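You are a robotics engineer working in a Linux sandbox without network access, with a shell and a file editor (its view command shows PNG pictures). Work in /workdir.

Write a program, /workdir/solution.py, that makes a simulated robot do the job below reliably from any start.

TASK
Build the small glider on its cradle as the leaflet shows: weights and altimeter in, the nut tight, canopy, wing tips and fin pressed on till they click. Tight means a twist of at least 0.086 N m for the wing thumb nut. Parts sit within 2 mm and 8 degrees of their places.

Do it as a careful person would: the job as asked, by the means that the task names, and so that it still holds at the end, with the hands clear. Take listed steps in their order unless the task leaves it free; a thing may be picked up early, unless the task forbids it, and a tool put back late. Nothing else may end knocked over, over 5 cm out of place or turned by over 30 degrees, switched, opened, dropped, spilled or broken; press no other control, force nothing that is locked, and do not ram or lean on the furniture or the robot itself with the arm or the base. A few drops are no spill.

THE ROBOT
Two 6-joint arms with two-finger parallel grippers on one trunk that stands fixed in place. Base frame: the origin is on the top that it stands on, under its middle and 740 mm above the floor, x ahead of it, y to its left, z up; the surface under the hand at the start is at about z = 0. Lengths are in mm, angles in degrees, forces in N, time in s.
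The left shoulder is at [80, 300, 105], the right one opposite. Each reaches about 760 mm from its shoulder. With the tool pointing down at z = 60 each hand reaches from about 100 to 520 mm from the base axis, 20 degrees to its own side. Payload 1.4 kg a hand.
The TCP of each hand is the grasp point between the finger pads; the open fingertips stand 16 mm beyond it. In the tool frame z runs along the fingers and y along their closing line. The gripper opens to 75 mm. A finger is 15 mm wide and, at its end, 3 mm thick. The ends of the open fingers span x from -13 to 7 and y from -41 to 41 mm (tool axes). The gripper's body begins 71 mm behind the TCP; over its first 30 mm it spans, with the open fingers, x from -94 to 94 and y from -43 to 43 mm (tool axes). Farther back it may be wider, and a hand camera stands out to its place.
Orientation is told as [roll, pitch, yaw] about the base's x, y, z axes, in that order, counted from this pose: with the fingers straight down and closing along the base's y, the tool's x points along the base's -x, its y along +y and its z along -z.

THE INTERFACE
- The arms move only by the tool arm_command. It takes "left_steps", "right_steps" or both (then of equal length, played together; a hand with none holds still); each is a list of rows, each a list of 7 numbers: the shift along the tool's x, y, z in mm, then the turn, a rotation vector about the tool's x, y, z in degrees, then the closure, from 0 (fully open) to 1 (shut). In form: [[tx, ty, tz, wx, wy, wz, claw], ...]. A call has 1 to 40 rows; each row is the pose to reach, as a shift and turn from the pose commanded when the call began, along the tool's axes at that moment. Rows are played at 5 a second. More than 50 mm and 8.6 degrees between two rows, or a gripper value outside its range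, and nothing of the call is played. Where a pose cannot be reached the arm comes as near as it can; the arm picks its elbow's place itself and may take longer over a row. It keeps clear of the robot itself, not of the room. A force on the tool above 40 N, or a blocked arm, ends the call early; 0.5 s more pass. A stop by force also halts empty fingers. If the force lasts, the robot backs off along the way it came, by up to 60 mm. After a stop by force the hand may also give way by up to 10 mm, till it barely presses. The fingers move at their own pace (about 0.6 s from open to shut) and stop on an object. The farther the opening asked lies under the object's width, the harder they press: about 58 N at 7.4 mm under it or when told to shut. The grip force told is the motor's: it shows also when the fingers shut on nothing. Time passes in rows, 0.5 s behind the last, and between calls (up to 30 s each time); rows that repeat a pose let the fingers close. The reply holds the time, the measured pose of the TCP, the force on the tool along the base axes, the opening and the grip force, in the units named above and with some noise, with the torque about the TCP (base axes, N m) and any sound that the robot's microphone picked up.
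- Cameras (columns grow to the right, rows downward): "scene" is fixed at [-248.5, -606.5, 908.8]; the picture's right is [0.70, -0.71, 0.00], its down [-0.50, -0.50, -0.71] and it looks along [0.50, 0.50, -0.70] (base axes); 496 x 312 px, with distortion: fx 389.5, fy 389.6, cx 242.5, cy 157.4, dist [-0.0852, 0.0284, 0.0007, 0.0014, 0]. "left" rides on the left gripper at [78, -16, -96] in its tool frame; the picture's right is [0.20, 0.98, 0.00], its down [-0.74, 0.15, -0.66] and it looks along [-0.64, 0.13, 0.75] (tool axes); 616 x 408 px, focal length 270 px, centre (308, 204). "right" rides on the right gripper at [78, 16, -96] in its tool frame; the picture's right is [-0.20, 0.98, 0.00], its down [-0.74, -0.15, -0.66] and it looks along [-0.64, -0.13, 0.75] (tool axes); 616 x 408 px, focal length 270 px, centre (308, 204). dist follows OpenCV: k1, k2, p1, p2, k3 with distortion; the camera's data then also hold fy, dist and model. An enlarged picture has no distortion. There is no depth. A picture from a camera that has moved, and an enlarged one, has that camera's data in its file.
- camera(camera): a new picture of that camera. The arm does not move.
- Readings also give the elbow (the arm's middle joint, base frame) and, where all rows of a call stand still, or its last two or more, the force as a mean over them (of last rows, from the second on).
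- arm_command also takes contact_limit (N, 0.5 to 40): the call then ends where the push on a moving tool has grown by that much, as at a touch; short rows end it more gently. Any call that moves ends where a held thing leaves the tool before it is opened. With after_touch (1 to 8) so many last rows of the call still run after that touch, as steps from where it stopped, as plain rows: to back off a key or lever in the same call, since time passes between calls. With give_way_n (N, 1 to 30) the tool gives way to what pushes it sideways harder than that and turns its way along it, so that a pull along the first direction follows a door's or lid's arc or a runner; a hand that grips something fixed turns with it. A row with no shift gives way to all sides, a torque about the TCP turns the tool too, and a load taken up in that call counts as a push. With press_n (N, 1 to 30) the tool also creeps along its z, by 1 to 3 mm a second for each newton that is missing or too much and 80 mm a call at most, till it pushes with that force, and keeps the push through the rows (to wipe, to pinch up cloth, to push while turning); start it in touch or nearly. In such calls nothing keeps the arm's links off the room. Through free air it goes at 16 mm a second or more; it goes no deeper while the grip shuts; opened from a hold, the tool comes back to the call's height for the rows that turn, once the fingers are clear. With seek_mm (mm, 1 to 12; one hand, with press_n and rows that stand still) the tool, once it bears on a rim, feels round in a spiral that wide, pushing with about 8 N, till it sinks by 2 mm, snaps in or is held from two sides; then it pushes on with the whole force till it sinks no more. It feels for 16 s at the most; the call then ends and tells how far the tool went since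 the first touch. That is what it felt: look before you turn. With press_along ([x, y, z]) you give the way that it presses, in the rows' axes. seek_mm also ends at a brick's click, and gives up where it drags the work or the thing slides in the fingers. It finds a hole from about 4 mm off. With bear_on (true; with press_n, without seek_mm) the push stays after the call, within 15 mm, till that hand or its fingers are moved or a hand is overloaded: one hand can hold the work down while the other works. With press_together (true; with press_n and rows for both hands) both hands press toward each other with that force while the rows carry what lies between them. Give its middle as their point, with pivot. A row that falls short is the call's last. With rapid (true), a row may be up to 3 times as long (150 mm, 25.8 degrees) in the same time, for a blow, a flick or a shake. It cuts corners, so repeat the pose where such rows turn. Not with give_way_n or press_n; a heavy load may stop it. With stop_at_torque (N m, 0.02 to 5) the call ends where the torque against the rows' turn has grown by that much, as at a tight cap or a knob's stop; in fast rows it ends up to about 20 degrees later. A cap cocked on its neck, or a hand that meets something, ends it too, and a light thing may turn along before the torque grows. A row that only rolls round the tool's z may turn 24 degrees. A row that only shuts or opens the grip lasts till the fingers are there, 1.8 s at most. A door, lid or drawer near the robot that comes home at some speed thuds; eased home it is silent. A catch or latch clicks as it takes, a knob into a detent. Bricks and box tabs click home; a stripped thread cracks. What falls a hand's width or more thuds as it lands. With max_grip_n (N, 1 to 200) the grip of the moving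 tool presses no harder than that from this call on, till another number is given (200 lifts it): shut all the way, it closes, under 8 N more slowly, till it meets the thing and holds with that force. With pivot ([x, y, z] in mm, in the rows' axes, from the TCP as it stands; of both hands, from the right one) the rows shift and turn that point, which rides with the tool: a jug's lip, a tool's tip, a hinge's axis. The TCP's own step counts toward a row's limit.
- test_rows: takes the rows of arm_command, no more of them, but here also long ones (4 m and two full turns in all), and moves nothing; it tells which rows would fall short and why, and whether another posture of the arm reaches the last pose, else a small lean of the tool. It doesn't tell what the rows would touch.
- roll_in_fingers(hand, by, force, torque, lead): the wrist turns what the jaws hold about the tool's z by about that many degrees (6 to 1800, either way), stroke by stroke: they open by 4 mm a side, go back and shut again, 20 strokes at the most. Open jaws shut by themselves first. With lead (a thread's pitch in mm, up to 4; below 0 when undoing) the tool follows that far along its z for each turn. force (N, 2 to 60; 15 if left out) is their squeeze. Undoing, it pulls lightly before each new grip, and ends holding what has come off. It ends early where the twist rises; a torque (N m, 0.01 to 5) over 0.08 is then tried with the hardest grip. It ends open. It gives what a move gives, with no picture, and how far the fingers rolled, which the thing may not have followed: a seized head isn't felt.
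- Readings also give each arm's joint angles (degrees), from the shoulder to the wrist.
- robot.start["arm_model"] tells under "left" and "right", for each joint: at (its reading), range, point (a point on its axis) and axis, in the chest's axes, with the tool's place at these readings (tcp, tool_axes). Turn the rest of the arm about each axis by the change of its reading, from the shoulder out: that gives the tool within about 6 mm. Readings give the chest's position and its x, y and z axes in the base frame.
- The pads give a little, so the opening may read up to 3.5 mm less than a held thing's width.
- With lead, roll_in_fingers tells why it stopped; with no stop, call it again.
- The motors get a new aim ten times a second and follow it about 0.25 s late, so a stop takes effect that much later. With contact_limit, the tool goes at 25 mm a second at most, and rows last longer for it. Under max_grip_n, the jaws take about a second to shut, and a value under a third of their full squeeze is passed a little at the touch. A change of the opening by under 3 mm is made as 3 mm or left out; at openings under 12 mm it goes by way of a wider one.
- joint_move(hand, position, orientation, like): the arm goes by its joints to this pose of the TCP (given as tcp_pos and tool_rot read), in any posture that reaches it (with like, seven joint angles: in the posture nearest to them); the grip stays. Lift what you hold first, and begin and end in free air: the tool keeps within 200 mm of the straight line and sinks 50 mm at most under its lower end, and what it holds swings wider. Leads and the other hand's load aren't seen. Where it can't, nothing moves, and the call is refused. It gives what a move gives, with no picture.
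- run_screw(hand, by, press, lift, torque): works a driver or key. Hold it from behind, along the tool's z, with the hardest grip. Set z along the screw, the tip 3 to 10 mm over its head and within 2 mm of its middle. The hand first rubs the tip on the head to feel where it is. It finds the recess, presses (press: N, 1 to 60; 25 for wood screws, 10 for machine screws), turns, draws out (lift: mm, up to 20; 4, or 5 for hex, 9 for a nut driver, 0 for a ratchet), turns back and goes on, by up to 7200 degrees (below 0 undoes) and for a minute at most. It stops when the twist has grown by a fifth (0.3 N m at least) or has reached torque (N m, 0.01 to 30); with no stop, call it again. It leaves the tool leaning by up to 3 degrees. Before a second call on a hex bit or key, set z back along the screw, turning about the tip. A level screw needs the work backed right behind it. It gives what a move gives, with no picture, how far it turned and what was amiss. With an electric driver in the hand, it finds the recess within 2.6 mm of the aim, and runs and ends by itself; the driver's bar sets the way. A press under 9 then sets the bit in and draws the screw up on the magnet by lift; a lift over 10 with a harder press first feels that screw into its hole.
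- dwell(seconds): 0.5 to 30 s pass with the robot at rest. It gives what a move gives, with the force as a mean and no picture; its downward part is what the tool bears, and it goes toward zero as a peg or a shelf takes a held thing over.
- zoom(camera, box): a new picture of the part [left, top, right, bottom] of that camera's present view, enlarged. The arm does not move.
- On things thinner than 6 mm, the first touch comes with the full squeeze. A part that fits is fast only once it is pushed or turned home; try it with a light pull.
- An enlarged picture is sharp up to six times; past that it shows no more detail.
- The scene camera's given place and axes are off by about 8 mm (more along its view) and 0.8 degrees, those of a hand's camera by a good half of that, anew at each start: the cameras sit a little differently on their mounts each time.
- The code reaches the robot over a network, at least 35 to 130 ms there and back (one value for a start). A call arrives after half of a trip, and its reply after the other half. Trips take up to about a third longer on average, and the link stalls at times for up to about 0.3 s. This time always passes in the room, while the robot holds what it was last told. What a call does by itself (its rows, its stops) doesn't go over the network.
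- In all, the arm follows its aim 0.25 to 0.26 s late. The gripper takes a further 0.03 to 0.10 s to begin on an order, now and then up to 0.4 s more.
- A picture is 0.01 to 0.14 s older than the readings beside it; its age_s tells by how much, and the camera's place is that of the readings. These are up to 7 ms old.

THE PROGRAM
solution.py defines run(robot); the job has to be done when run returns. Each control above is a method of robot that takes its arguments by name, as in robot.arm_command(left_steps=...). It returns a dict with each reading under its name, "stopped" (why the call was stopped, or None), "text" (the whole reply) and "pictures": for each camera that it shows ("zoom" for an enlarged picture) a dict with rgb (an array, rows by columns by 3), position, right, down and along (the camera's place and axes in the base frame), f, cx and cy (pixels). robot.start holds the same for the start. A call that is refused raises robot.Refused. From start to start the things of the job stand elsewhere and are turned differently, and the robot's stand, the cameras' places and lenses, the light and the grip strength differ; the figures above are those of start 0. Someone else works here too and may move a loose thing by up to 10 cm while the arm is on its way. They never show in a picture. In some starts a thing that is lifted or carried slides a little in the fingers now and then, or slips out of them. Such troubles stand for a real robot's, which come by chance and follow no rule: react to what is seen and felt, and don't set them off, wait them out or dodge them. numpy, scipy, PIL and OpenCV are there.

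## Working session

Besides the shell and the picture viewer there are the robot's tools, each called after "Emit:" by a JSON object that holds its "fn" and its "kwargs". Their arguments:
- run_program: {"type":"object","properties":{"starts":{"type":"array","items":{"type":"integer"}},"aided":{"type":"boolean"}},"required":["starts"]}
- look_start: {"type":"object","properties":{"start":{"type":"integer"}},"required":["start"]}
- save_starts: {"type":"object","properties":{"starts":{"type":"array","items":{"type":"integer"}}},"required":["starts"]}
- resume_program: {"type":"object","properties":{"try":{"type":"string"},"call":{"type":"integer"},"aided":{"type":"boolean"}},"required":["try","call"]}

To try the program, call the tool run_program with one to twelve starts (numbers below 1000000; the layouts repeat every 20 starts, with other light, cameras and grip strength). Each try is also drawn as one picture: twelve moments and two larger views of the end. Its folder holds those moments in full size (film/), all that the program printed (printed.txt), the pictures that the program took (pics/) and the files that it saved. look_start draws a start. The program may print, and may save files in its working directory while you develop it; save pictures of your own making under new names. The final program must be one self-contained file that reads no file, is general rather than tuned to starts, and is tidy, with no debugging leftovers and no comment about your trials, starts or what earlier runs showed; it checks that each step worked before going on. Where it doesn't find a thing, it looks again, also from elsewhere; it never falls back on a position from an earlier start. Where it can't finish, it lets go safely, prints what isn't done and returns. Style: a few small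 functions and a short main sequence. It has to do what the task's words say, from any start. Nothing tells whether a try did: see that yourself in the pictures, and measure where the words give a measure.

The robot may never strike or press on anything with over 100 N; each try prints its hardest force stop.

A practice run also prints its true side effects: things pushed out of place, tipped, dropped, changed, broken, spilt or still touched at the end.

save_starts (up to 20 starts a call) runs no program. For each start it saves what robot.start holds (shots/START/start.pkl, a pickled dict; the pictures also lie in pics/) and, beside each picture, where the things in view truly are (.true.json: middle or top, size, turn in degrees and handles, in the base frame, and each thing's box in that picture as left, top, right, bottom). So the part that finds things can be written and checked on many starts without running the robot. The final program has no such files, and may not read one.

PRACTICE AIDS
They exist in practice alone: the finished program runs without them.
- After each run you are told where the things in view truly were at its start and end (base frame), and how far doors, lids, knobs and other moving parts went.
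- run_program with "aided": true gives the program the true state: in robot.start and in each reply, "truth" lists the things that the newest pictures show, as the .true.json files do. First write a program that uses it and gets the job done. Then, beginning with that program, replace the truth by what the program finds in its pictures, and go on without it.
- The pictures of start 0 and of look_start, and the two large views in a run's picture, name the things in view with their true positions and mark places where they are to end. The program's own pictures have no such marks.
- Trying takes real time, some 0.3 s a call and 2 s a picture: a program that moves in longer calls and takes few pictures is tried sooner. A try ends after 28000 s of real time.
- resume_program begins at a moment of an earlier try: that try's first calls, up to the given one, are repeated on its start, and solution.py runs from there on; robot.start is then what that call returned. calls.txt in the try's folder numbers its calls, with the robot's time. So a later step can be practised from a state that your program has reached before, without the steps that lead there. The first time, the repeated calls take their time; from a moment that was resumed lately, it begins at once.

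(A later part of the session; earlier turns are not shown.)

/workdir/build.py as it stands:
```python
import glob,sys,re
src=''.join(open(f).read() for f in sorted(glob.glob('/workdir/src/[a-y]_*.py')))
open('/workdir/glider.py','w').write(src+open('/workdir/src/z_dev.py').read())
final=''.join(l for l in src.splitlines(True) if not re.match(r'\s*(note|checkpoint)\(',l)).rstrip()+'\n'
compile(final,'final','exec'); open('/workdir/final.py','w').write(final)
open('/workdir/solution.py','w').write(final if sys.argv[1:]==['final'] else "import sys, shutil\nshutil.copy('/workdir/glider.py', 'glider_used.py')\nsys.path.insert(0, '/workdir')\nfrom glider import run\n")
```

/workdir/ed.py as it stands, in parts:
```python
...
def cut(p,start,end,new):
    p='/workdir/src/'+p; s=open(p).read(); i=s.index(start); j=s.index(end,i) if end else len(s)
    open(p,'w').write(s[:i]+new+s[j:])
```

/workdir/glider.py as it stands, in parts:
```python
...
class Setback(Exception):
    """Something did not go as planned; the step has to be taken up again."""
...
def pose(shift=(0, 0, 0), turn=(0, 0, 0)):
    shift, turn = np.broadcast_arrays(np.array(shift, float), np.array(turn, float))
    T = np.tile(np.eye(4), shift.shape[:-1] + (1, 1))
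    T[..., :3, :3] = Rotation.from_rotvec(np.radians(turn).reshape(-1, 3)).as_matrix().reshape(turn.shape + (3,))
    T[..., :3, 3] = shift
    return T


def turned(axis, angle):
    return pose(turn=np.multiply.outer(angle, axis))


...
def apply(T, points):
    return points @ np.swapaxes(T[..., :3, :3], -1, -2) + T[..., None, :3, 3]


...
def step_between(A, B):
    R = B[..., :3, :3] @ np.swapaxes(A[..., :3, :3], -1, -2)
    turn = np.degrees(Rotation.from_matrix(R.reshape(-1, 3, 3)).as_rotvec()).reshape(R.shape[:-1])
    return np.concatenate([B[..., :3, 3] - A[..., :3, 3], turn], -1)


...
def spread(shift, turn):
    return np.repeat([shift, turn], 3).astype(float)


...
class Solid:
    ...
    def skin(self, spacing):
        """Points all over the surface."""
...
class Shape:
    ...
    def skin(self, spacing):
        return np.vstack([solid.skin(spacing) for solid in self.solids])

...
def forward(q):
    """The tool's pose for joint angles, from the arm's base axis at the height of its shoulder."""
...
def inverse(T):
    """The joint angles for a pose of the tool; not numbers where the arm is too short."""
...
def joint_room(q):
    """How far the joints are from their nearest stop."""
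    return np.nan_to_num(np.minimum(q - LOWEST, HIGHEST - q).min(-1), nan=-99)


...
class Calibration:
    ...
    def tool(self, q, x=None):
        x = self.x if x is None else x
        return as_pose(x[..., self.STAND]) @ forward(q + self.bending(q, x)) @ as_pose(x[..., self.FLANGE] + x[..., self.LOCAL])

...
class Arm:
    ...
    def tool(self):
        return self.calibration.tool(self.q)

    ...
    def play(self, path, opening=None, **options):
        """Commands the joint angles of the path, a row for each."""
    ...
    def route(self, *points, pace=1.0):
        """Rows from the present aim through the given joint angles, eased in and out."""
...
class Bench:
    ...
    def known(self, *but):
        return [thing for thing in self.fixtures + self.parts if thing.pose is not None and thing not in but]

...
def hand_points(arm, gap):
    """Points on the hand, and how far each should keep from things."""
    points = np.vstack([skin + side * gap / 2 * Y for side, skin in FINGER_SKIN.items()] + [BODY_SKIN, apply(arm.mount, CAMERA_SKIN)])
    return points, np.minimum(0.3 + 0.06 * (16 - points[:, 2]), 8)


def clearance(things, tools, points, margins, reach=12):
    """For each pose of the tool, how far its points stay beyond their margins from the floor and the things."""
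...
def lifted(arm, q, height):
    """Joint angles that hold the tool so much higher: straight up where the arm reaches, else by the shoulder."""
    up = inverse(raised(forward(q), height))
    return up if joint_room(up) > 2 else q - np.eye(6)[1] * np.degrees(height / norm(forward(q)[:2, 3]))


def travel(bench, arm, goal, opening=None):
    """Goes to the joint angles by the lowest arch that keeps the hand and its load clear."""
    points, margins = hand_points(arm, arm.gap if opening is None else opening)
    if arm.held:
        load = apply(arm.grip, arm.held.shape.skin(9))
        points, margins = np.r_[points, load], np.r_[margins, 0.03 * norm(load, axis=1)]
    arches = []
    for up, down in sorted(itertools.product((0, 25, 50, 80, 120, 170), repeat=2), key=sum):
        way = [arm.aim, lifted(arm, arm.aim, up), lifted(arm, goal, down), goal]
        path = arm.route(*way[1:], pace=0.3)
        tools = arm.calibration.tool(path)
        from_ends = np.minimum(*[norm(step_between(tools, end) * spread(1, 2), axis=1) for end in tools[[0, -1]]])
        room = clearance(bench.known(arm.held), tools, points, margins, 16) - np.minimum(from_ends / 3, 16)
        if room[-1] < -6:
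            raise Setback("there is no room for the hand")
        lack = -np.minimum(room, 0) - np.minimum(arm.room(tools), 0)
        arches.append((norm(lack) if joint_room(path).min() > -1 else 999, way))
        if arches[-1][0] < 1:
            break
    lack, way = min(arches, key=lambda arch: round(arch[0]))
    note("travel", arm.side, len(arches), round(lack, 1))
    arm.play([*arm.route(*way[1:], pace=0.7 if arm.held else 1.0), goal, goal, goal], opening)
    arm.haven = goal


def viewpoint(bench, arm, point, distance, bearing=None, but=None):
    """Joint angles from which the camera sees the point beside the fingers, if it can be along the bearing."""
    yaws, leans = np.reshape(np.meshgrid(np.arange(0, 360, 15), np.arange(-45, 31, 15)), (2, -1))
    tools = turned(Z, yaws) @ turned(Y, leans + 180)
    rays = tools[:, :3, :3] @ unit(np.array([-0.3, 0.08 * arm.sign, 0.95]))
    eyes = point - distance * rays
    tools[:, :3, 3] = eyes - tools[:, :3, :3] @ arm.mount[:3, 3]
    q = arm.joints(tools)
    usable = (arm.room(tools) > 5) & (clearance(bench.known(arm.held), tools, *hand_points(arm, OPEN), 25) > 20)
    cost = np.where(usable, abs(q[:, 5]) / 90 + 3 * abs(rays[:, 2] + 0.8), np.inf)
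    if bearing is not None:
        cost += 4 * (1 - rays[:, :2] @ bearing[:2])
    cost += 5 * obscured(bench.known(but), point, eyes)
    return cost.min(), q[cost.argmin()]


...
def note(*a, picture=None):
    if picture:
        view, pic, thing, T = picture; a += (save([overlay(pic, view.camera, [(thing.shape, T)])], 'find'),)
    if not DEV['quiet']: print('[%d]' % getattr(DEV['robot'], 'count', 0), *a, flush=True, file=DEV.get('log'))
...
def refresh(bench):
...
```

```bash
cd /workdir; cat src/g_move.py src/i_main.py src/z_dev.py
```

```text
# ------------------------------------------------------------------------------------------------------ fine motions

def pushing(arm, q, point):
    """By how much the aim has to lead the joints for each N that a point of the tool is to push down with."""
    lifts = apply(arm.calibration.tool(q[..., None, :] + 0.01 * np.eye(6)), point[None])[..., 0, 2]
    lifts = lifts - apply(arm.calibration.tool(q), point[None])[..., 2]
    return -np.degrees(lifts / 0.01) / STIFFNESS


def glide(arm, tools, force=0.0, **options):
    """Takes the tool through the poses, leading each joint by its friction, and pushes down meanwhile."""
    path = arm.joints(tools)
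    path = path + arm.lead + FRICTION * np.tanh(np.gradient(path, axis=0) / 0.08) + force * pushing(arm, path, 16 * Z)
    arm.play(path, **options)


def shaken(path, first, last):
    """The path with a dying tremble on it, and a rest at its end."""
    tremble = np.linspace(first, last, len(path)) * (-1) ** np.arange(len(path))
    return [*(path + np.outer(tremble, SHAKE)), path[-1]]


def dipped(arm, q, height):
    """The joint angles after the shoulder alone has moved the tool down by so much."""
    return q + np.eye(6)[1] * np.degrees(height / (norm(forward(q)[:2, 3]) - SHOULDER))


def straight(q):
    """How far the shoulder alone can lower the tool before that takes it noticeably sideways."""
    x, y, z = forward(q)[:3, 3]
    return max(2.2 * np.hypot(x, y) / (abs(z) + 1), 6)


def miss(arm, target, point):
    """By what step a frame that rides with the tool would miss its place, if the shoulder alone lowered it there."""
    q = arm.q
    for _ in range(3):
        step = step_between(arm.calibration.tool(q) @ point, target @ point)
        q = dipped(arm, q, -step[2])
    return step


def hover(arm, target, height, tolerance, point=np.eye(4)):
    """Brings the tool to rest so high over the target that the shoulder alone can take it the rest of the way.

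    Tells whether it was there already.
    """
    goal, arm.lead[1] = dipped(arm, arm.joints(target), -height), 0
    for attempt in range(6):
        above = arm.tool[2, 3] - target[2, 3] - height
        error = miss(arm, target, point)
        note("   hover", attempt, error.round(2), "above %.1f" % above, "lead", arm.lead.round(2))
        if norm(error[:2]) < tolerance and norm(error[3:]) < 2.5 * tolerance + 0.5 and abs(above) < 4:
            return attempt == 0
        if attempt and arm.force[2] > 12:
            raise Setback("the hand meets something")
        rows = int(np.clip(abs(above) / 2.5, 8, 16))
        share = np.minimum(np.arange(1, rows + 1) / (rows if above > 6 else 2), 1)
        arm.play(shaken(arm.aim + np.outer(share, goal + arm.lead - arm.aim), 1.3, 0.3))
        astray = abs(arm.tool[2, 3] - target[2, 3] - height) > 3
        arm.lead = np.clip(arm.lead + 0.4 * (goal - arm.q) * [1, astray, 1, 1, 1, 1], -2, 2)
    if norm(miss(arm, target, point)[:2]) > 8:
        raise Setback("the hand does not get there")
    return False


def height_over(arm, target, point):
    return (arm.tool @ point)[2, 3] - (target @ point)[2, 3]


def dip(arm, target, force, point=np.eye(4)):
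    """Lowers the hovering tool to the target by the shoulder alone, so that friction keeps the other joints in place.

    Tells how far it stays above.
    """
    for gain in (0.75, 0.8, 0.8, 1, 1, 1):
        above = height_over(arm, target, point)
        note("   dip above %.1f" % above, step_between(arm.tool @ point, target @ point).round(1), arm.force, (arm.aim - arm.q).round(2))
        if above < 1 or arm.force[2] > force:
            break
        start = np.r_[arm.aim[0], max(arm.aim[1], arm.q[1] + 0.5), arm.aim[2:]]
        end = dipped(arm, start, max(gain * above, 2))
        arm.play([*np.linspace(start, end, int(above / 2.5) + 2), end])
    arm.lead[1] = 0.3
    return height_over(arm, target, point)


def sink(arm, target, force, point=np.eye(4)):
    """Lowers the trembling tool straight to the target, or till it bears the force. Tells how far it stays above."""
    push, before = 0.0, np.inf
    for _ in range(14):
        above = height_over(arm, target, point)
        note("   sink above %.1f push %.1f" % (above, push), step_between(arm.tool @ point, target @ point).round(1), arm.force, (arm.aim - arm.q).round(2))
        if above < 0.8 or (push and arm.force[2] > force) or push > force + 3:
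            break
        push = push + 2.5 if before - above < 1.5 else max(push - 1, 0)
        step = min(above, 3 if push else 7)
        end = arm.joints(raised(target, above - step)) + arm.lead + push * pushing(arm, arm.q, point[:3, 3])
        arm.play(shaken(np.linspace(arm.aim, end, 7)[1:], 1.2, 0.5))
        before = above
    return above


def press(arm, point, least, most):
    """Pushes straight down with a point of the tool, harder and harder, till it clicks."""
    start, give = arm.q + arm.lead, pushing(arm, arm.q, point)
    for force in range(least, most + 1, 3):
        if arm.clicked:
            break
        end = start + force * give
        arm.play([*np.linspace(arm.aim, end, 4)[1:], end])
        note("   press", force, arm.force, apply(arm.tool, point[None])[0].round(2))


def relax(arm):
    """Takes most of the force off the tool where it stands."""
    arm.lead[1] = 0
    arm.play(arm.route(arm.q + arm.lead, pace=0.4))


def rise(arm, height, opening=None):
    """Lifts the tool straight up from where it stands."""
    start = arm.q + arm.lead
    path = [lifted(arm, start, h) for h in np.linspace(0, 1, 9)[1:] ** 1.5 * (height + 5)]
    arm.play(shaken(np.array(path), 0.6, 0.3), opening)


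def grip(arm, opening, force=200):
    arm.play([arm.aim] * (5 if force == 200 else 6), opening, max_grip_n=force)




# ----------------------------------------------------------------------------------------------------------- the job

def mount(bench, arm):
    """Sets the held part on its seat and lets go."""
    thing = arm.held
    insert(bench, arm)
    let_go(bench, arm, SEATED)
    thing.pose, thing.placed = raised(thing.goal, thing.proud), True
    if thing.overhangs:
        withdraw(bench, bench.other(arm))
    if not seen(bench.look(arm, detail(thing)), thing) and not arm.clicked:
        locate(bench, thing)


def finish(bench, thing):
    """Checks that a placed part sits on its seat, and makes it fast."""
    note('seated', step_between(raised(thing.goal, thing.proud), thing.pose), bench.arms[0].clicked)
    if not (thing.button and bench.arms[0].clicked):
        if not sits(thing):
            thing.placed = False
            raise Setback("it does not sit in its place")
        if thing.button:
            push_home(bench, thing)
        elif thing is bench.nut:
            tighten(bench, thing)
    thing.pose, thing.slack, thing.done = thing.goal, MOUNTED, True


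def recover(bench, thing):
    """Frees the hands after a setback, and finds out where the part is now."""
    held = bench.holder(thing)
    for arm in bench.arms:
        if arm.held and (arm.clicked or not arm.holds(arm.width)):
            thing.pose, thing.slack, thing.placed, arm.held = arm.tool @ arm.grip, SEATED, arm.clicked, None
        if arm.tool[2, 3] < 150:
            withdraw(bench, arm)
    for arm in sorted(bench.arms, key=lambda arm: arm.held is not None):
        if not arm.held:
            park(bench, arm)
        with suppress(bench.robot.Refused):
            arm.jump(arm.aim)
        arm.lead = np.zeros(6)
    if not bench.holder(thing):
        locate(bench, thing)
        thing.placed |= bool(held) and sits(thing)
    elif bench.holder(thing).relay is not None:
        choose_relay(bench, bench.holder(thing))


def advance(bench, thing, to_seat):
    """Takes the next step with a part."""
    arm = bench.holder(thing)
    if thing.placed:
        finish(bench, thing)
    elif not arm:
        pick(bench, thing, to_seat)
    elif arm.relay is None:
        mount(bench, arm)
    else:
        put_down(bench, arm)


def pursue(bench, thing, reached, to_seat=True):
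    """Works on a part till the aim is reached, and takes the work up again after setbacks."""
    upset, setbacks = False, 0
    for step in range(40):
        if reached():
            return
        try:
            if upset:
                recover(bench, thing)
            upset = False
            advance(bench, thing, to_seat)
            checkpoint(bench, 'p%d_%d%s' % (bench.parts.index(thing), step, '' if to_seat else 'x'))
        except (Setback, bench.robot.Refused) as trouble:
            print(f"{thing.name}: {trouble}")
            note("SETBACK", thing.name, trouble)
            upset, setbacks = True, setbacks + 1
            if setbacks > 7:
                break
    raise Impasse(f"giving up on the {thing.name}")


def clear_of_wing(bench, thing):
    """Whether a loose thing can still be grasped once the wing is on."""
    above = apply(inv(bench.wing.goal), thing.middle[None] + 60 * Z)
    return not bench.holder(thing) and bench.wing.shape.distance(above, 60)[0] > 40


def leave(bench):
    """Puts down what is still held, and takes the hands away."""
    for arm in bench.arms:
        try:
            if arm.held:
                withdraw(bench, arm)
                choose_relay(bench, arm)
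                put_down(bench, arm)
            park(bench, arm)
        except (Setback, bench.robot.Refused) as trouble:
            print(f"{arm.side} hand: {trouble}")


def run(robot):
    bench = Bench(robot)
    try:
        get_ready(bench)
        for thing in bench.parts:
            if thing is bench.wing:
                pursue(bench, bench.nut, lambda: clear_of_wing(bench, bench.nut), to_seat=False)
            pursue(bench, thing, lambda: thing.done)
    except (Impasse, Setback, robot.Refused) as trouble:
        print(trouble)
    leave(bench)
    missing = [thing.name for thing in bench.parts if not thing.done]
    print("Not done: " + ", ".join(missing) if missing else "The glider is built.")


# DEV
import os, pickle, time
np.set_printoptions(linewidth=200, suppress=True, precision=2)
DEV = dict(n=0, dir='dbg', quiet=False, robot=None)
def overlay(picture, camera, items, hand=()):
    im = (255 * (picture.rgb / 255.) ** 0.75).astype(np.uint8)
    items = list(items) + [(a, b) for a, b, _ in hand]
    for i, (sh, T) in enumerate(items):
        for u in visible_edges(picture, camera, sh, T, [(a, b, 0) for j, (a, b) in enumerate(items) if j != i], 4)['uv']:
            x, y = np.rint(u).astype(int); im[y, x] = (255, 0, 255)
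    return im[::-1, ::-1]
def save(ims, tag):
    os.makedirs(DEV['dir'], exist_ok=True); DEV['n'] += 1
    cv2.imwrite('%s/%03d.jpg' % (DEV['dir'], DEV['n']), np.hstack(ims)[..., ::-1], [cv2.IMWRITE_JPEG_QUALITY, 93]); return '#%d' % DEV['n']
def note(*a, picture=None):
    if picture:
        view, pic, thing, T = picture; a += (save([overlay(pic, view.camera, [(thing.shape, T)])], 'find'),)
    if not DEV['quiet']: print('[%d]' % getattr(DEV['robot'], 'count', 0), *a, flush=True, file=DEV.get('log'))
_look = Bench.look
def look(self, arm, *details):
    before = arm.tool; grip = arm.grip
    v = _look(self, arm, *details)
    tag = save([overlay(p, v.camera, [(t.shape, t.pose) for t in self.known()], v.hand) for p in v.pictures], 'look')
    note(' look', tag, arm.side[0], 'trust %.2f' % v.trust, step_between(before, arm.tool).round(1), ' '.join('%s:%.2f/%d' % (t.name[:5], s, n) for t, (s, n) in v.shares.items() if n > 15 and (s < 0.7 or t is arm.held)),
         ('grip ' + str(step_between(grip, arm.grip).round(1))) if arm.held else '')
    return v
Bench.look = look
class Recorder:
    def __init__(s, robot):
        s.robot, s.start, s.Refused, s.count = robot, robot.start, robot.Refused, 0
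        s.file = open('rec.pkl', 'wb'); pickle.dump(robot.start, s.file)
    def __getattr__(s, name):
        def call(**kw):
            r = getattr(s.robot, name)(**kw); s.count += 1
            small = dict(r, pictures={k: dict(p, rgb=cv2.imencode('.jpg', p['rgb'], [cv2.IMWRITE_JPEG_QUALITY, 92])[1]) for k, p in (r.get('pictures') or {}).items() if name in ('camera', 'zoom')})
            pickle.dump((name, kw, small), s.file); s.file.flush()
            extra = {k: v for k, v in r.items() if not k.startswith(('left', 'right', 'chest')) and k not in ('text', 'clock', 'pictures', 'truth', 'moving', 'stops so far') and v}
            if extra or 'out of reach' in r['text']: note('REPLY', name, extra, [l for l in r['text'].split('\n') if not l.startswith(('left', 'right', 'chest', 'clock'))])
            return r
        return call
_run = run
def run(robot):
    global Bench, get_ready, clear_of_wing
    DEV['robot'] = robot = Recorder(robot); t = time.time(); DEV['log'] = open('log.txt', 'w')
    spec = open('/workdir/resume.txt').read().split()
    if spec:
        bench = resume(robot, *spec[:2]); original = Bench
        class Maker:
            def __call__(s, robot): globals()['Bench'] = original; return bench
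        Bench, get_ready = Maker(), lambda bench: None
        if bench.wing.placed or bench.holder(bench.wing): clear_of_wing = lambda *a: True
        exec(' '.join(spec[2:]), globals(), dict(bench=bench))
    try: _run(robot)
    finally: print('real %.0f s, cpu %.0f s' % (time.time() - t, time.process_time()))

def checkpoint(bench, name):
    robots = [bench.robot]; bench.robot = None
    for a in bench.arms: a.robot = None; a.reply = None
    kept = [t.sighting for t in bench.parts]
    for t in bench.parts: t.sighting = None
    pickle.dump((bench, DEV['robot'].count, DEV['n']), open('cp_%s.pkl' % name, 'wb'))
    for t, k in zip(bench.parts, kept): t.sighting = k
    bench.robot = robots[0]
    for a in bench.arms: a.robot = robots[0]
    note('CHECKPOINT', name)
def restore(robot, path):
    bench, count, n = pickle.load(open(path, 'rb')); bench.robot = robot; robot.count = count; DEV['n'] = n
    for a in bench.arms:
        a.robot = robot
        if 'left_tcp_pos' in robot.start:
            q = a.q; a.take_in(robot.start); assert norm(q - a.q) < 1.5, 'wrong moment'
    return bench
def refresh(bench):
    fixtures, parts = make_kit()
    for old, new in zip(bench.fixtures[:3] + bench.parts, fixtures + parts):
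        for k, v in vars(new).items():
            if k not in ('pose', 'slack', 'carrier', 'sighting', 'done', 'placed', 'heading') or k not in vars(old): setattr(old, k, v)
    bench.canopy, bench.wing, bench.nut = (bench.parts[k] for k in (3, 4, 6))
    if not hasattr(bench, 'failures'): bench.failures = []
    for a in bench.arms: a.haven = getattr(a, 'haven', a.q)
    return bench
def resume(robot, run, name):
    import glob
    return refresh(restore(robot, glob.glob('/workdir/runs/%s*/cp_%s.pkl' % (run, name))[0]))
if os.path.exists('/workdir/exp.py'): exec(open('/workdir/exp.py').read())
```

```bash
cd /workdir; cat src/h_skills.py
```

```text
# ------------------------------------------------------------------------------------------------------------ skills

def park(bench, arm):
    q = np.array([arm.sign * 15, -15, 100, 80, 90, 0.0])
    if norm(arm.aim - q) > 1:
        travel(bench, arm, q, None if arm.held else OPEN)


def alone(bench, arm):
    """Clears the other arm out of this one's way."""
    park(bench, bench.other(arm))


def visit(bench, point, distance, bearings=(None,), but=None, details=()):
    """Looks at the point with the hand that sees it best, if it can be along one of the bearings."""
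    options = [(*viewpoint(bench, arm, point, distance, bearing, but), arm) for arm in bench.arms for bearing in bearings if not arm.held]
    cost, q, arm = min(options, key=lambda option: option[0] + np.nan_to_num(norm(option[1] - option[2].q)) / 200)
    if np.isinf(cost):
        return None
    alone(bench, arm)
    travel(bench, arm, q, OPEN)
    return bench.look(arm, *details)


def get_ready(bench):
    """Finds the cameras' places on the hands, the board's place before the robot, and the loose parts."""
    for arm in bench.arms:
        arm.play(arm.route(lifted(arm, arm.q, 60)))
        for bearing in (-35, -50, -20, -5):
            arm.calibration = Calibration(np.r_[arm.base[:3, 3] - [390, -70, 0], 0, 0, 0], [45, 65, 3, 0.7, 0.7, 2])
            arm.jump(np.array([arm.sign * bearing, -8, 88, 82, 90, 0.0]))
            if bearing == -35:
                bench.calibrate_mount(arm)
            if bench.look(arm).trust > 0.55:
                break
        else:
            raise Impasse("the board is not to be seen")
        park(bench, arm)
    middle = np.mean([arm.stand - arm.base[:3, 3] for arm in bench.arms], 0)
    bench.fixtures.append(Thing("camera mast", mast_shape(), pose(middle), STILL))
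    checkpoint(bench, 'ready')
    survey(bench, [thing for thing in bench.parts if thing.pose is None])
    checkpoint(bench, 'survey')


def inspect(bench, thing):
    """Takes a close look at a loose thing from its side, to be sure how it lies. Forgets it if it is not there."""
    place, side = np.minimum(thing.middle, [np.inf, np.inf, 40]), thing.pose[:3, 1]
    bearings = [side, -side] if len(thing.twins) < 8 else [None], [X, Y], [-Y, -X], [Y], [-Y]
    for choices in bearings:
        view = visit(bench, place, max(210, 0.8 * thing.shape.size), choices, thing)
        thing.pose = None
        if view and view.trust > 0.55 and bench.find(view, thing) > 0.7:
            return True
    thing.pose = thing.sighting = None
    return False


def survey(bench, wanted, *hints):
    """Searches the table for loose things, first round the hints."""
    points = [*hints, (-150, 80), (-150, 280), (-150, -120), (40, -100), (20, -330), (60, 100), (-280, 0), (-170, -330), (-300, 200),
              (-300, -200), (200, -250), (200, -60), (-60, 420)]
    for distance, bearings in ((290, [None]), (220, [Y, -Y])):
        for point in points:
            view = visit(bench, np.r_[point, BOARD_TOP], distance, bearings)
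            spotted = [thing for thing in wanted if view and view.trust > 0.55 and bench.find(view, thing)]
            wanted = [thing for thing in wanted if not (thing in spotted and inspect(bench, thing))]
            if not wanted:
                return
    raise Impasse(f"the {wanted[0].name} is not to be found")


def locate(bench, thing):
    """Makes sure by a close look where the thing is, and searches for it if it is gone."""
    last, seat = thing.pose, raised(thing.goal, thing.proud)
    if last is None:
        return survey(bench, [thing])
    view = visit(bench, thing.middle, 210, but=thing, details=[detail(thing)])
    if view and not seen(view, thing) and norm((seat - last)[:2, 3]) < 15:
        thing.pose = seat
        view = bench.look(view.arm, detail(thing))
    if not (view and lies_so(view, thing)):
        thing.pose, thing.facing, thing.sighting, thing.placed = None, last[:3, 0], None, False
        if not (view and view.trust > 0.55 and bench.find(view, thing) and inspect(bench, thing)):
            survey(bench, [thing], last[:2, 3])


def detail(thing, T=None):
    """The part of a thing that is worth an enlarged picture."""
    T = thing.pose if T is None else T
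    size = min(thing.shape.size, 70)
    return apply(T, np.array([[0, 0, thing.shape.middle[2] * 0.7]]))[0], size + 15


def seen(view, thing):
    share, count = view.shares.get(thing, (0, 0))
    return share > 0.5 and count > 15


def lies_so(view, thing):
    """Whether it is seen; and clearly so, if it could also lie another way up."""
    return seen(view, thing) and (view.shares[thing][0] > 0.7 or len(thing.rests) == 1 or thing.middle[2] > 45)


def sits(thing):
    """Whether a part lies on its seat, as far as it does before it is made fast."""
    off = step_between(raised(thing.goal, thing.proud), thing.pose)
    return norm(off[:2]) < 3 and off[2] < (7 if thing.button else 4)


def missing(view, thing):
    return view.shares[thing][1] > 15 and not seen(view, thing)


def widest(bench, arm, thing, tool, width):
    """The opening that leaves the fingers most room between the thing and its neighbours."""
    openings = np.minimum(width + 2 * np.array([2.5, 4, 6, 9]), OPEN)
    points = [hand_points(arm, opening) for opening in openings]
    rooms = [clearance(bench.known(thing), tool[None], p, m - 3 * (p[:, 2] > 8))[0] for p, m in points]
    return openings[np.argmax(np.minimum(rooms, (openings - width) / 2) + openings / 50)]


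def reach_for(bench, arm, thing, hold):
    """Brings the open fingers from above to their pose in the thing's frame, going by the hand's camera."""
    def close_in(height, tolerance):
        if missing(bench.look(arm, detail(thing)), thing):
            raise Setback("it is not where it was")
        hover(arm, raised(thing.pose @ hold, height), last, tolerance)

    last = min(straight(arm.joints(thing.pose @ hold)), 14)
    deeper = min(thing.deeper, abs(thing.pose[2, 3] - floor_height(thing.middle)) + 1)
    close_in(headroom(bench, arm, thing.pose @ hold) - 10 - last, 2.0)
    for _ in range(3):
        close_in(-deeper, 1.0)
        above = dip(arm, raised(thing.pose @ hold, -deeper), 7) - deeper
        if above > 2.6:
            raise Setback("the fingers met something")
        if above > -3.5 - deeper / 2:
            break


def pick(bench, thing, to_seat):
    arm, grasp, tool, relay = plan_carry(bench, thing, to_seat)
    hold = inv(thing.pose) @ tool
    bench.failures.append(tool)
    alone(bench, arm)
    travel(bench, arm, lifted(arm, arm.joints(tool), headroom(bench, arm, tool) + 10), widest(bench, arm, thing, tool, grasp.width))
    reach_for(bench, arm, thing, hold)
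    grip(arm, 0)
    note("gap", arm.gap, grasp.width)
    if not arm.holds(grasp.width):
        raise Setback("the fingers did not close on it")
    arm.ideal, thing.slack = inv(hold), GRIPPED
    arm.square(thing, inv(arm.tool) @ thing.pose, centred=True)
    view = bench.look(arm, detail(thing))
    arm.anchor = arm.grip = arm.mount @ inv(view.camera) @ thing.pose
    note("grip", step_between(inv(hold), arm.grip), seen(view, thing), (inv(arm.grip) - hold)[2, 3].round(1))
    if not -4 - thing.deeper < (inv(arm.grip) - hold)[2, 3] < 2.8:
        thing.slack = LYING
        raise Setback("it is gripped at the wrong height")
    arm.held, arm.width, arm.origin, arm.relay, thing.slack = thing, grasp.width, thing.pose, relay, HELD
    bench.failures.pop()
    bench.sounds.clear()
    rise(arm, 30)


def let_go(bench, arm, slack):
    thing = arm.held
    relax(arm)
    thing.pose, thing.slack, arm.held = arm.tool @ arm.grip, slack, None
    grip(arm, widest(bench, arm, thing, arm.tool, arm.width))
    rise(arm, headroom(bench, arm, arm.tool))


def withdraw(bench, arm):
    try:
        relax(arm)
        if not arm.held and arm.gap > 0.4:
            grip(arm, min(arm.gap + 2 * SPARE, OPEN))
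        rise(arm, headroom(bench, arm, arm.tool))
    except Setback:
        arm.play([arm.haven] * 3)


def best_twin(bench, arm, T, rise):
    """The cost of having the held thing at the pose T or one that looks the same, and the tool's pose for it."""
    cost, tools = grasp_options(bench, arm, arm.held, T, rise, [Grasp(inv(arm.grip), arm.width, 0)])
    return cost[0], tools[0]


def put_down(bench, arm):
    thing, place = arm.held, arm.relay
    hold = inv(place) @ raised(best_twin(bench, arm, raised(place, 3), 25)[1], -3)
    bench.failures.append(place @ hold)
    alone(bench, arm)
    travel(bench, arm, lifted(arm, arm.joints(place @ hold), 30))
    bench.look(arm)
    hover(arm, place @ hold, min(straight(arm.q), 10), 2.0)
    if dip(arm, raised(place @ hold, -1.5), 5) > 8:
        raise Setback("it does not get down")
    bench.failures.pop()
    let_go(bench, arm, LYING * 1.5)
    thing.pose = nudged(thing.pose, step_between(thing.pose, place @ hold @ arm.grip) * [0, 0, 1, 1, 1, 0])
    thing.sighting = None
    if not lies_so(bench.look(arm, detail(thing)), thing):
        raise Setback("it did not stay where it was put down")


def second_opinion(bench, arm, own_view):
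    """Lets the other hand's camera tell how far the held thing is from this hand's, which sees that poorly."""
    thing, helper = arm.held, bench.other(arm)
    x, y, _ = thing.middle - helper.stand
    if np.hypot(x, y) < 325:
        return
    if not thing.overhangs:
        outward = pose(helper.stand * [1, 1, 0]) @ turned(Z, np.degrees(np.arctan2(y, x)))
        travel(bench, helper, helper.joints(outward @ pose((np.clip(np.hypot(x, y) - 250, 130, 330), 0, 210), 150 * Y)), OPEN)
    view = bench.look(helper, ((thing.middle + thing.goal[:3, 3]) / 2, 100))
    ray, shifts = unit(thing.middle - own_view.camera[:3, 3]), np.arange(-6, 6.1, 0.4)
    own, shares = ([agreement(v.pictures[1:], v.camera, thing.shape, pose(s * ray) @ thing.pose, bench.blockers(v, thing))[0] for s in shifts]
                   for v in (own_view, view))
    scores = np.add(own, shares) - (shifts / 15) ** 2
    best = (scores > scores.max() - 0.08) & (abs(shifts - shifts[scores.argmax()]) < 2)
    note("second opinion", shifts[best].mean().round(1), best.sum(), np.round([own[scores.argmax()], max(own), shares[scores.argmax()], np.median(shares)], 2), picture=(view, view.pictures[1], thing, pose(shifts[best].mean() * ray) @ thing.pose))
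    if view.trust > 0.55 and shares[scores.argmax()] > max(0.6, np.median(shares) + 0.2):
        arm.anchor = arm.grip = inv(arm.tool) @ pose(shifts[best].mean() * ray) @ thing.pose
    if not thing.overhangs:
        park(bench, helper)


def choose_relay(bench, arm):
    """Decides where the held thing is to be put down; where it came from, if the hand has room there."""
    places = [arm.origin, *relay_places(bench, arm.held, 2)]
    costs = [best_twin(bench, arm, raised(place, 3), 25)[0] - 4 * (place is arm.origin) for place in places]
    arm.relay = places[np.argmin(costs)]


def insert(bench, arm):
    """Lowers the held thing into its hole or onto its pins, and presses it if it has to click."""
    thing, spare = arm.held, arm.held.drop + 2
    options = [(*best_twin(bench, arm, raised(thing.tilted(tilt), spare), thing.entry - spare + 12), tilt) for tilt in thing.tilts]
    cost, tool, _ = min(options, key=lambda option: option[0] + option[2] / 4)
    note("seat", [(round(o[0], 1), o[2]) for o in options])
    if cost > 12:
        choose_relay(bench, arm)
        raise Setback("it cannot be placed as it is held")
    twin = inv(raised(thing.goal, spare)) @ tool @ arm.grip

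    def target(shift, height):
        return pose(shift + height * Z) @ thing.goal @ twin @ inv(arm.grip)

    def point():
        return arm.grip @ inv(twin)

    def look():
        return bench.look(arm, (raised(thing.goal, thing.entry)[:3, 3], detail(thing)[1] + 10))

    alone(bench, arm)
    travel(bench, arm, lifted(arm, arm.joints(target(0, thing.entry)), 22))
    if thing.overhangs:
        steady(bench, bench.other(arm))
    for attempt, offset in enumerate([0 * X, 0 * X, Y, -Y, X, -X]):
        if attempt == 1:
            second_opinion(bench, arm, look())
        for tolerance in (1.0, 0.6, 0.7, 0.8):
            look()
            if hover(arm, target(offset + thing.aside * X, thing.entry), 7, tolerance, point()):
                break
        dip(arm, target(offset + thing.aside * X, thing.entry - 3), 6, point())
        sink(arm, target(offset, thing.drop + bool(thing.button)), 7, point())
        look()
        off = step_between(thing.goal, arm.tool @ point())
        note("insert", off.round(2))
        checkpoint(bench, 'in%d' % bench.parts.index(thing))
        centred = norm(off[:2]) < 3.5
        if centred and thing.button and off[2] < 6:
            press(arm, point()[:3, 3], 6, 21)
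        if arm.clicked or (centred and off[2] < thing.drop + 3.3 + 0.75 * thing.deeper):
            return
        relax(arm)
        rise(arm, thing.entry - off[2] + 14)
    choose_relay(bench, arm)
    raise Setback("it does not go in")


def fingertip_pose(arm, spot, least_lean):
    """The most upright pose that has the fingertips on the spot, leaning away from the arm's base; and its merit."""
    x, y, _ = spot - arm.stand
    leans = np.arange(least_lean, 55, 5)
    tools = pose(spot) @ turned(Z, np.degrees(np.arctan2(y, x))) @ turned(Y, 180 - leans) @ pose((-5, 0, -16))
    merits = np.minimum(arm.room(raised(tools, 25)), 10) - leans / 50
    return tools[merits.argmax()], merits.max()


def come_down(bench, arm, tool):
    """Lowers the shut fingers from close above till they bear."""
    hover(arm, tool, 8, 1.5)
    dip(arm, tool, 7)


def steady(bench, arm):
    """Bears down on the wing, so that the nose stays down while the tail is pressed."""
    tool = fingertip_pose(arm, apply(bench.wing.pose, np.array([[-10, 75 * arm.sign, 7.45]]))[0], 30)[0]
    travel(bench, arm, lifted(arm, arm.joints(tool), 25), 0)
    bench.look(arm)
    come_down(bench, arm, tool)
    press(arm, FINGERTIP, 12, 12)


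def push_home(bench, thing):
    """Presses a part that sits loosely on its seat with the shut fingers."""
    def button():
        return apply(thing.pose, np.array([thing.button]))[0]

    arm = max(bench.arms, key=lambda arm: fingertip_pose(arm, button(), 10)[1])
    alone(bench, arm)
    travel(bench, arm, lifted(arm, arm.joints(fingertip_pose(arm, button(), 10)[0]), 25), 0)
    if thing.overhangs:
        steady(bench, bench.other(arm))
    bench.look(arm, detail(thing))
    come_down(bench, arm, fingertip_pose(arm, button(), 10)[0])
    press(arm, FINGERTIP, 9, 33)
    withdraw(bench, arm)
    if thing.overhangs:
        withdraw(bench, bench.other(arm))
    bench.look(arm, detail(thing))
    if not arm.clicked:
        thing.placed = False
        raise Setback("it does not click")


def best_stroke(bench, nut):
    """The arm that can turn the nut farthest in one go, and the tool's poses on that way in the nut's frame."""
    yaws, options = np.arange(360, -360, -7.5), []
    for arm, lean in itertools.product(bench.arms, range(-30, 31, 5)):
        tools = turned(Z, yaws) @ pose(5 * Z, 180 * Y) @ turned(Y, lean) @ pose((0.6, 0, -16))
        usable = arm.room(nut.goal @ tools) > 6
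        usable &= clearance(bench.known(nut), nut.goal @ tools, *hand_points(arm, 40)) > 1
        ends = np.flatnonzero(~np.r_[False, usable, False])
        k = np.diff(ends).argmax()
        options.append((np.diff(ends)[k] - (lean / 10) ** 2, arm, tools[ends[k]:ends[k + 1] - 1]))
    return max(options, key=lambda option: option[0])[1:]


def twist(arm):
    """The torque against tightening in N m, friction included: the mean of the reading and of the last joint's lag."""
    return (arm.reply[arm.side + "_moment"][2] + (arm.aim - arm.q)[5] * STIFFNESS[5] / 1000) / 2


def tighten(bench, nut):
    """Screws the nut down stroke by stroke, in short steps once it is near its seat, till it resists firmly."""
    arm, stroke = best_stroke(bench, nut)
    note('stroke', arm.side, len(stroke), arm.joints(nut.goal @ stroke[[0, -1]]).round(0))
    axis, idle = pose(nut.goal[:3, 3] * [1, 1, 0]), [0.075]
    alone(bench, arm)
    travel(bench, arm, lifted(arm, arm.joints(raised(axis, nut.pose[2, 3]) @ stroke[0]), 25), 40)
    bench.look(arm)
    hover(arm, raised(axis, nut.pose[2, 3]) @ stroke[0], 12, 2)
    for _ in range(int(4000 / 7.5 / len(stroke))):
        if not seen(bench.look(arm, detail(nut)), nut):
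            raise Setback("it has left the bolt")
        level = nut.pose[2, 3] - nut.goal[2, 3]
        note('level', level, step_between(nut.goal, nut.pose), step_between(axis, nut.goal))
        hover(arm, raised(axis, nut.pose[2, 3]) @ stroke[0], 0, 1.6)
        grip(arm, 0, 35)
        tools = raised(axis, (arm.tool @ inv(stroke[0]))[2, 3]) @ stroke
        for piece in np.array_split(tools[1:], 1 if level > 2.2 else (len(tools) - 1) // 3):
            glide(arm, piece, 5)
            tight = twist(arm) > np.median(idle) + 0.14
            note('turned', round(twist(arm), 3), arm.gap, arm.force, arm.reply[arm.side + '_moment'], (arm.aim - arm.q).round(2), step_between(piece[-1], arm.tool).round(1))
            if tight:
                break
            idle.append(twist(arm))
        glide(arm, piece[[-1, -1]])
        grip(arm, 40)
        if tight and level < 2.5:
            return rise(arm, 30)
        glide(arm, raised(axis, nut.pose[2, 3] + 1) @ stroke[::-1])
    raise Setback("it does not get tight")
```

```bash
cd /workdir; cat t.py; echo ----; cat tplan.py; echo ----; cat ed.py; echo ----; cat exp_drop.py; echo ---; cat ov.py; cat lg.py; cat g.py; cat rec.py; ls runs | tail -30; grep -h "travel" runs/04[4-7]*/log.txt | awk '{print $5}' | sort -n | uniq -c | tail -30
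```

```text
from glider import *
import rec,sys
def show(run,cp,n,side):
    b=pickle.load(open(f'runs/{run}/cp_{cp}.pkl','rb'))[0]; arm=b.arms[side=='right']; R=rec.load(run)
    points, margins = hand_points(arm, 25); print(run,cp,n, arm.held and arm.held.name)
    while side+'_tcp_pos' not in R[n][2]: n-=1
    q0=inverse(inv(arm.base)@pose(R[n][2][side+'_tcp_pos'],Rotation.from_euler('xyz',R[n][2][side+'_tool_rot'],degrees=True).as_rotvec(degrees=True))@turned(Y,180))
    aim=q0
    for m in [m for m in range(n+1,n+4) if side+'_steps' in R[m][1]][:2]:
        kw=R[m][1]
        rows=np.array(kw[side+'_steps']); qs=inverse(forward(aim)@as_pose(rows[:,:6])); tools=arm.calibration.tool(qs)
        for q,T in list(zip(qs,tools))[:-3:2]:
            hs={t.name:clearance([t],T[None],points,margins,30)[0] for t in b.known(arm.held)}; k=min(hs,key=hs.get)
            s='hand %.0f %s'%(hs[k],k)
            if arm.held:
                load = apply(arm.grip, arm.held.shape.skin(9)); hs={t.name:clearance([t],T[None],load,np.zeros(len(load)),30)[0] for t in b.known(arm.held)}; k=min(hs,key=hs.get); s+=' load %.0f %s'%(hs[k],k)
            print('  ',q.round(0),T[:3,3].round(0),s, 'room %.0f'%arm.room(T))
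        aim=qs[-1]
show('044_start82','survey',62,'right'); show('044_start39','p0_2',109,'right'); show('046_start29','p3_0',198,'left')
----
from glider import *
import json,sys,time
def setup(s):
    st=pickle.load(open(f'shots/{s}/start.pkl','rb'))
    class R: start=st
    b=Bench(R); th={}
    for c in ['scene','left','right']:
        for t in json.load(open(f'shots/{s}/pics/000_{c}.true.json'))['things']: th[(t['name'],tuple(t['centre']))]=t
    th=list(th.values()); F=np.array([t for t in th if 'fusel' in t['name']][0]['centre'])*[1,1,0]
    for a in b.arms: a.calibration=Calibration(np.r_[a.base[:3,3]-F,0,0,0],spread(1,1))
    W=[t for t in th if 'weight' in t['name']]
    for p in b.parts:
        if p.pose is None:
            t=(W.pop() if W else None) if 'weight' in p.name else ([t for t in th if p.name in t['name']] or [None])[0]
            if t: p.pose=p.lying(p.rests[1 if t['tilt'] else 0],np.array(t['centre'])-F,t['yaw']+90)
    return b,F
if __name__=='__main__':
  DEV['quiet']=True
  for s in map(int,sys.argv[1:]):
    b,F=setup(s); out=[]; t0=time.time()
    for p in b.parts:
        txt=''
        for leg in range(4 if p.pose is not None else 0):
            try: arm,g,T,place=plan_carry(b,p,True)
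            except Setback as e: txt+='FAIL'; break
            txt+='%s%d'%(arm.side[0],round(np.degrees(np.arccos(min(1,abs(T[2,2]))))))
            if place is None: break
            p.pose=place; txt+='>(%d,%d,%d%s)'%(*p.middle[:2],np.degrees(np.arctan2(place[1,0],place[0,0])),'' if place[2,2]**2>.9 else 'L')
        p.pose=p.goal; out.append(p.name[:4]+':'+txt)
    print(s,F[:2],' '.join(out),'%.0fs'%(time.time()-t0),flush=True)
----
def sub(p,*pairs):
    p='/workdir/src/'+p; s=open(p).read()
    for a,b in pairs:
        assert a in s,(p,a); s=s.replace(a,b)
    open(p,'w').write(s)
def cut(p,start,end,new):
    p='/workdir/src/'+p; s=open(p).read(); i=s.index(start); j=s.index(end,i) if end else len(s)
    open(p,'w').write(s[:i]+new+s[j:])
----
# every part slips out once in its first carry
_rng = np.random.default_rng(); _drops = {}; _play = Arm.play
def play(self, path, opening=None, **options):
    t = self.held
    if t is not None and _drops.setdefault(t.name, int(_rng.integers(7, 20))) > 0 and opening is None:
        left = _drops[t.name]; _drops[t.name] -= len(path)
        if left <= len(path) and len(path) > 7 and left < len(path) - 2:
            _play(self, path[:left])
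            note('DROP', t.name, (self.tool @ self.grip)[:3, 3].round(0)); gap = self.gap
            try: _play(self, [self.aim] * 2, min(gap + 10, OPEN))
            except Setback: pass
            _play(self, [self.aim] * 5, 0)
            raise Setback('slipped out')
        if _drops[t.name] <= 0 and left >= len(path) - 2: _drops[t.name] = 3 if len(path) == 9 else 0
    _play(self, path, opening, **options)
Arm.play = play
def _run(robot):
    bench = Bench(robot); get_ready(bench)
    for thing in bench.parts:
        try:
            if thing is bench.wing: pursue(bench, bench.nut, lambda: clear_of_wing(bench, bench.nut), to_seat=False)
            pursue(bench, thing, lambda: thing.done)
        except Impasse as e:
            print('FAILED', e); note('FAILED', e); leave(bench)
            for a in bench.arms:
                if a.held: a.held.pose = None; a.held = None; grip(a, OPEN)
            if thing is bench.wing: break
    leave(bench); print([t.name for t in bench.parts if not t.done])
---
# ov.py RUNPREFIX : one-line overview per try
import sys,glob,re
for d in sorted(glob.glob('/workdir/runs/%s*'%sys.argv[1])):
    print(d.split('/')[-1]); out=[]
    for l in open(d+'/log.txt'):
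        m=re.match(r'\[(\d+)\] (plan|insert|SETBACK|REPLY|CHECKPOINT survey)(.*)',l)
        if not m: continue
        t=m[3].split()
        if m[2]=='plan': out.append('\n  %s %s c%s>%s'%(m[1],t[0][:5],t[-6],t[-1]))
        elif m[2]=='insert': out.append('in(%s)'%','.join('%.1f'%float(v) for v in m[3].strip(' []').split()[:3]))
        elif m[2]=='SETBACK': out.append('!![%s]%s'%(m[1],m[3]))
        elif m[2]=='REPLY': out.append('<%s>'%(' '.join(re.findall(r"'(?:heard|stopped)': '([^']*)'",l)) or 'short')[:40])
    print(' '.join(out)[:2500])
# lg.py RUN [regex to keep] [from call] [to call]
import sys,glob,re
d=sorted(glob.glob('/workdir/runs/%s*'%sys.argv[1]))[-1]
pat=sys.argv[2] if len(sys.argv)>2 and sys.argv[2] else r'^\[\d+\] \S'
lo=int(sys.argv[3]) if len(sys.argv)>3 else 0; hi=int(sys.argv[4]) if len(sys.argv)>4 else 10**9
out=[]
for l in open(d+'/log.txt'):
    m=re.match(r'\[(\d+)\]',l)
    if m and not re.search(r"REPLY \w+ {'stops so far",l) and lo<=int(m[1])<=hi and re.search(pat,l) and all(w not in l or w in pat for w in ('travel','find ')): out.append(re.sub(r' +',' ',l.rstrip()).replace('[ ','[')[:150])
print('\n'.join(out[:50])+('\n... %d more'%(len(out)-50) if len(out)>50 else ''))
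# g.py RUN n1 n2 ... : stack dbg pictures into pics/a.png
import sys,glob,cv2,numpy as np
d=sorted(glob.glob('/workdir/runs/%s*'%sys.argv[1]))[-1]
ims=[cv2.imread('%s/dbg/%03d.jpg'%(d,int(n))) for n in sys.argv[2:]]
tiles=[im[:,k:k+616] for im in ims for k in range(0,im.shape[1],616)]
while len(tiles)%2: tiles.append(tiles[0]*0)
tiles=[cv2.resize(t,(616,408)) for t in tiles]
cv2.imwrite('/workdir/pics/a.png',np.vstack([np.hstack(tiles[k:k+2]) for k in range(0,len(tiles),2)]))
import pickle,glob,cv2
def load(run):
    d=sorted(glob.glob('/workdir/runs/%s*'%run))[-1]; f=open(d+'/rec.pkl','rb'); out=[]
    try:
        while True: out.append(pickle.load(f))
    except EOFError: pass
    for n,k,r in out[1:]:
        for p in (r.get('pictures') or {}).values():
            if p['rgb'].ndim<3: p['rgb']=cv2.imdecode(p['rgb'],1)
    return out
039_start81
040_start25
041_start22
041_start26
041_start45
041_start53
042_start37
042_start42
042_start46
042_start65
043_start34
043_start57
043_start62
043_start85
044_start23
044_start28
044_start39
044_start82
045_start20
045_start24
046_start27
046_start29
046_start31
046_start90
047_start32
047_start35
047_start36
047_start38
048_start27
048_start29
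    563 0.0
      6 0.1
      1 0.2
      5 0.3
      2 0.4
      2 0.6
      5 0.7
      4 0.8
      3 0.9
      1 1.0
      1 2.5
      1 2.7
      1 3.1
      1 3.2
      1 4.8
      1 6.1
      1 6.4
      1 8.4
      1 28.4
      1 35.8
      1 64.5
```

```bash
cd /workdir; cp -r src old/src_048; cat > e.py <<'EOF'
from ed import *
cut('f_plan.py','def travel(','def viewpoint(','''def lack_of_room(bench, arm, way, points, margins):
    """How much room the arm and the points that ride with it lack on a way through joint angles; 0 if they are clear."""
    if joint_room(np.array(way)).min() < -1:
        return np.inf
    tools = arm.calibration.tool(arm.route(*way, pace=0.3))
    from_ends = np.minimum(*[norm(step_between(tools, end) * spread(1, 2), axis=1) for end in tools[[0, -1]]])
    room = clearance(bench.known(arm.held), tools, points, margins, 16) - np.minimum(from_ends / 3, 16)
    if room[-1] < -6:
        raise Setback("there is no room for the hand")
    return norm(np.minimum(room, 0) + np.minimum(arm.room(tools), 0))


def find_way(bench, arm, goal, opening):
    """The lowest arch to the joint angles that keeps the hand and its load clear, bent aside where it has to be."""
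    points, margins = hand_points(arm, opening)
    if arm.held:
        load = apply(arm.grip, arm.held.shape.skin(9))
        points, margins = np.r_[points, load], np.r_[margins, 0.03 * norm(load, axis=1)]
    random, least, best = np.random.default_rng(0), np.inf, None
    arches = sorted(itertools.product((0, 25, 50, 80, 120, 170), repeat=2), key=sum)
    for k in range(300):
        if k < len(arches):
            start, end = lifted(arm, arm.aim, arches[k][0]), lifted(arm, goal, arches[k][1])
            way = np.array([start, (start + end) / 2, end])
        else:
            way = inverse(pose(random.normal(0, 25, (3, 3)) * (random.random((3, 1)) < 0.6)) @ forward(best))
        lack = lack_of_room(bench, arm, [*way, goal], points, margins)
        if best is None or lack < 0.9 * least:
            least, best = lack, way
        if least < 1 + k / 100:
            break
    note("travel", arm.side, k + 1, round(least, 1))
    return best


def travel(bench, arm, goal, opening=None):
    way = find_way(bench, arm, goal, arm.gap if opening is None else opening)
    arm.play([*arm.route(*way, goal, pace=0.7 if arm.held else 1.0), goal, goal, goal], opening)
    arm.haven = goal


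''')
EOF
python e.py; python build.py
cat > t.py <<'EOF'
from glider import *
import rec,sys,time
def q_at(arm,r,side):
    return inverse(inv(arm.base)@pose(r[side+'_tcp_pos'],Rotation.from_euler('xyz',r[side+'_tool_rot'],degrees=True).as_rotvec(degrees=True))@turned(Y,180))
def show(run,cp,n,side,opening):
    b=refresh(pickle.load(open(f'runs/{run}/cp_{cp}.pkl','rb'))[0]); arm=b.arms[side=='right']; R=rec.load(run)
    print(run,cp,n, arm.held and arm.held.name)
    m=n
    while side+'_tcp_pos' not in R[m][2]: m-=1
    arm.aim=q_at(arm,R[m][2],side); m=n+1
    while R[m][0]=='arm_command' and len(R[m][1][side+'_steps'])==20: m+=1
    goal=q_at(arm,R[m][2],side); t0=time.time()
    way=find_way(b,arm,goal,opening); print('  %.1f s'%(time.time()-t0))
    points, margins = hand_points(arm, opening)
    qs=arm.route(*way,goal); tools=arm.calibration.tool(qs)
    for q,T in list(zip(qs,tools))[::2]:
        hs={t.name:clearance([t],T[None],points,margins,30)[0] for t in b.known(arm.held)}; k=min(hs,key=hs.get)
        print('  ',q.round(0),T[:3,3].round(0),'hand %.0f %s'%(hs[k],k), 'room %.0f'%arm.room(T))
show('044_start82','survey',62,'right',75); show('044_start39','p0_2',109,'right',25)
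EOF
python t.py; grep -n "travel" runs/04[4-8]*/log.txt | awk '$5>1.5'
```

```text
044_start82 survey 62 None
[0] travel right 40 0.0
  0.3 s
   [ 70. -16. 117.  63.  87.  -0.] [-281.    7.  126.] hand 30 board room 25
   [ 68. -13. 114.  64.  92.   9.] [-264.   15.  130.] hand 30 board room 24
   [ 67.  -9. 110.  64.  98.  20.] [-245.   24.  133.] hand 30 board room 24
   [ 66.  -4. 107.  63. 104.  33.] [-226.   44.  127.] hand 30 board room 25
   [ 70.   6. 105.  57. 111.  49.] [-216.   90.   96.] hand 29 camera mast room 31
   [ 74.  15. 102.  51. 117.  65.] [-210.  134.   60.] hand 30 board room 37
   [ 79.  15. 104.  51. 121.  77.] [-230.  140.   53.] hand 25 camera mast room 37
044_start39 p0_2 109 None
[0] travel right 37 0.0
  0.3 s
   [-12. -13.  99.  80.  90.   2.] [ -94. -289.  197.] hand 30 board room 8
   [ 2. -8. 97. 78. 89. 11.] [ -68. -229.  186.] hand 30 board room 10
   [16. -2. 95. 76. 88. 21.] [ -61. -157.  173.] hand 30 board room 12
   [30.  3. 94. 75. 87. 31.] [-74. -86. 158.] hand 30 board room 13
   [42.  9. 91. 73. 86. 39.] [-100.  -18.  140.] hand 30 board room 15
   [54. 16. 87. 72. 85. 46.] [-138.   41.  119.] hand 30 board room 16
   [65. 22. 84. 70. 85. 54.] [-190.   90.   95.] hand 30 board room 18
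   [75. 28. 81. 69. 84. 60.] [-251.  125.   69.] hand 24 camera mast room 19
   [83. 27. 84. 69. 84. 67.] [-306.  123.   67.] hand 17 camera mast room 19
runs/044_start23/log.txt:171:[196] travel left 36 6.4
runs/044_start28/log.txt:283:[329] travel right 36 2.7
runs/044_start28/log.txt:676:[835] travel right 36 6.1
runs/044_start39/log.txt:89:[109] travel right 36 35.8
runs/044_start39/log.txt:106:[128] travel right 36 28.4
runs/044_start39/log.txt:145:[169] travel left 36 4.8
runs/044_start82/log.txt:46:[62] travel right 36 64.5
runs/044_start82/log.txt:193:[224] travel right 36 2.5
runs/046_start27/log.txt:85:[100] travel right 36 3.1
runs/046_start29/log.txt:174:[198] travel left 36 8.4
runs/047_start38/log.txt:37:[51] travel right 36 3.2
runs/048_start27/log.txt:347:[454] travel left 36 2.6
runs/048_start27/log.txt:1007:[1270] travel left 36 5.4
runs/048_start27/log.txt:1055:[1335] travel right 36 19.6
runs/048_start27/log.txt:1189:[1515] travel right 36 114.5
runs/048_start27/log.txt:1394:[1805] travel right 36 112.1
runs/048_start29/log.txt:270:[313] travel left 36 9.1
runs/048_start29/log.txt:296:[347] travel left 36 8.9
runs/048_start29/log.txt:490:[568] travel left 36 12.9
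runs/048_start29/log.txt:518:[601] travel left 36 4.6
runs/048_start29/log.txt:598:[692] travel right 36 6.7
runs/048_start29/log.txt:1125:[1380] travel left 36 4.7
runs/048_start29/log.txt:3629:[4670] travel right 36 18.4
```

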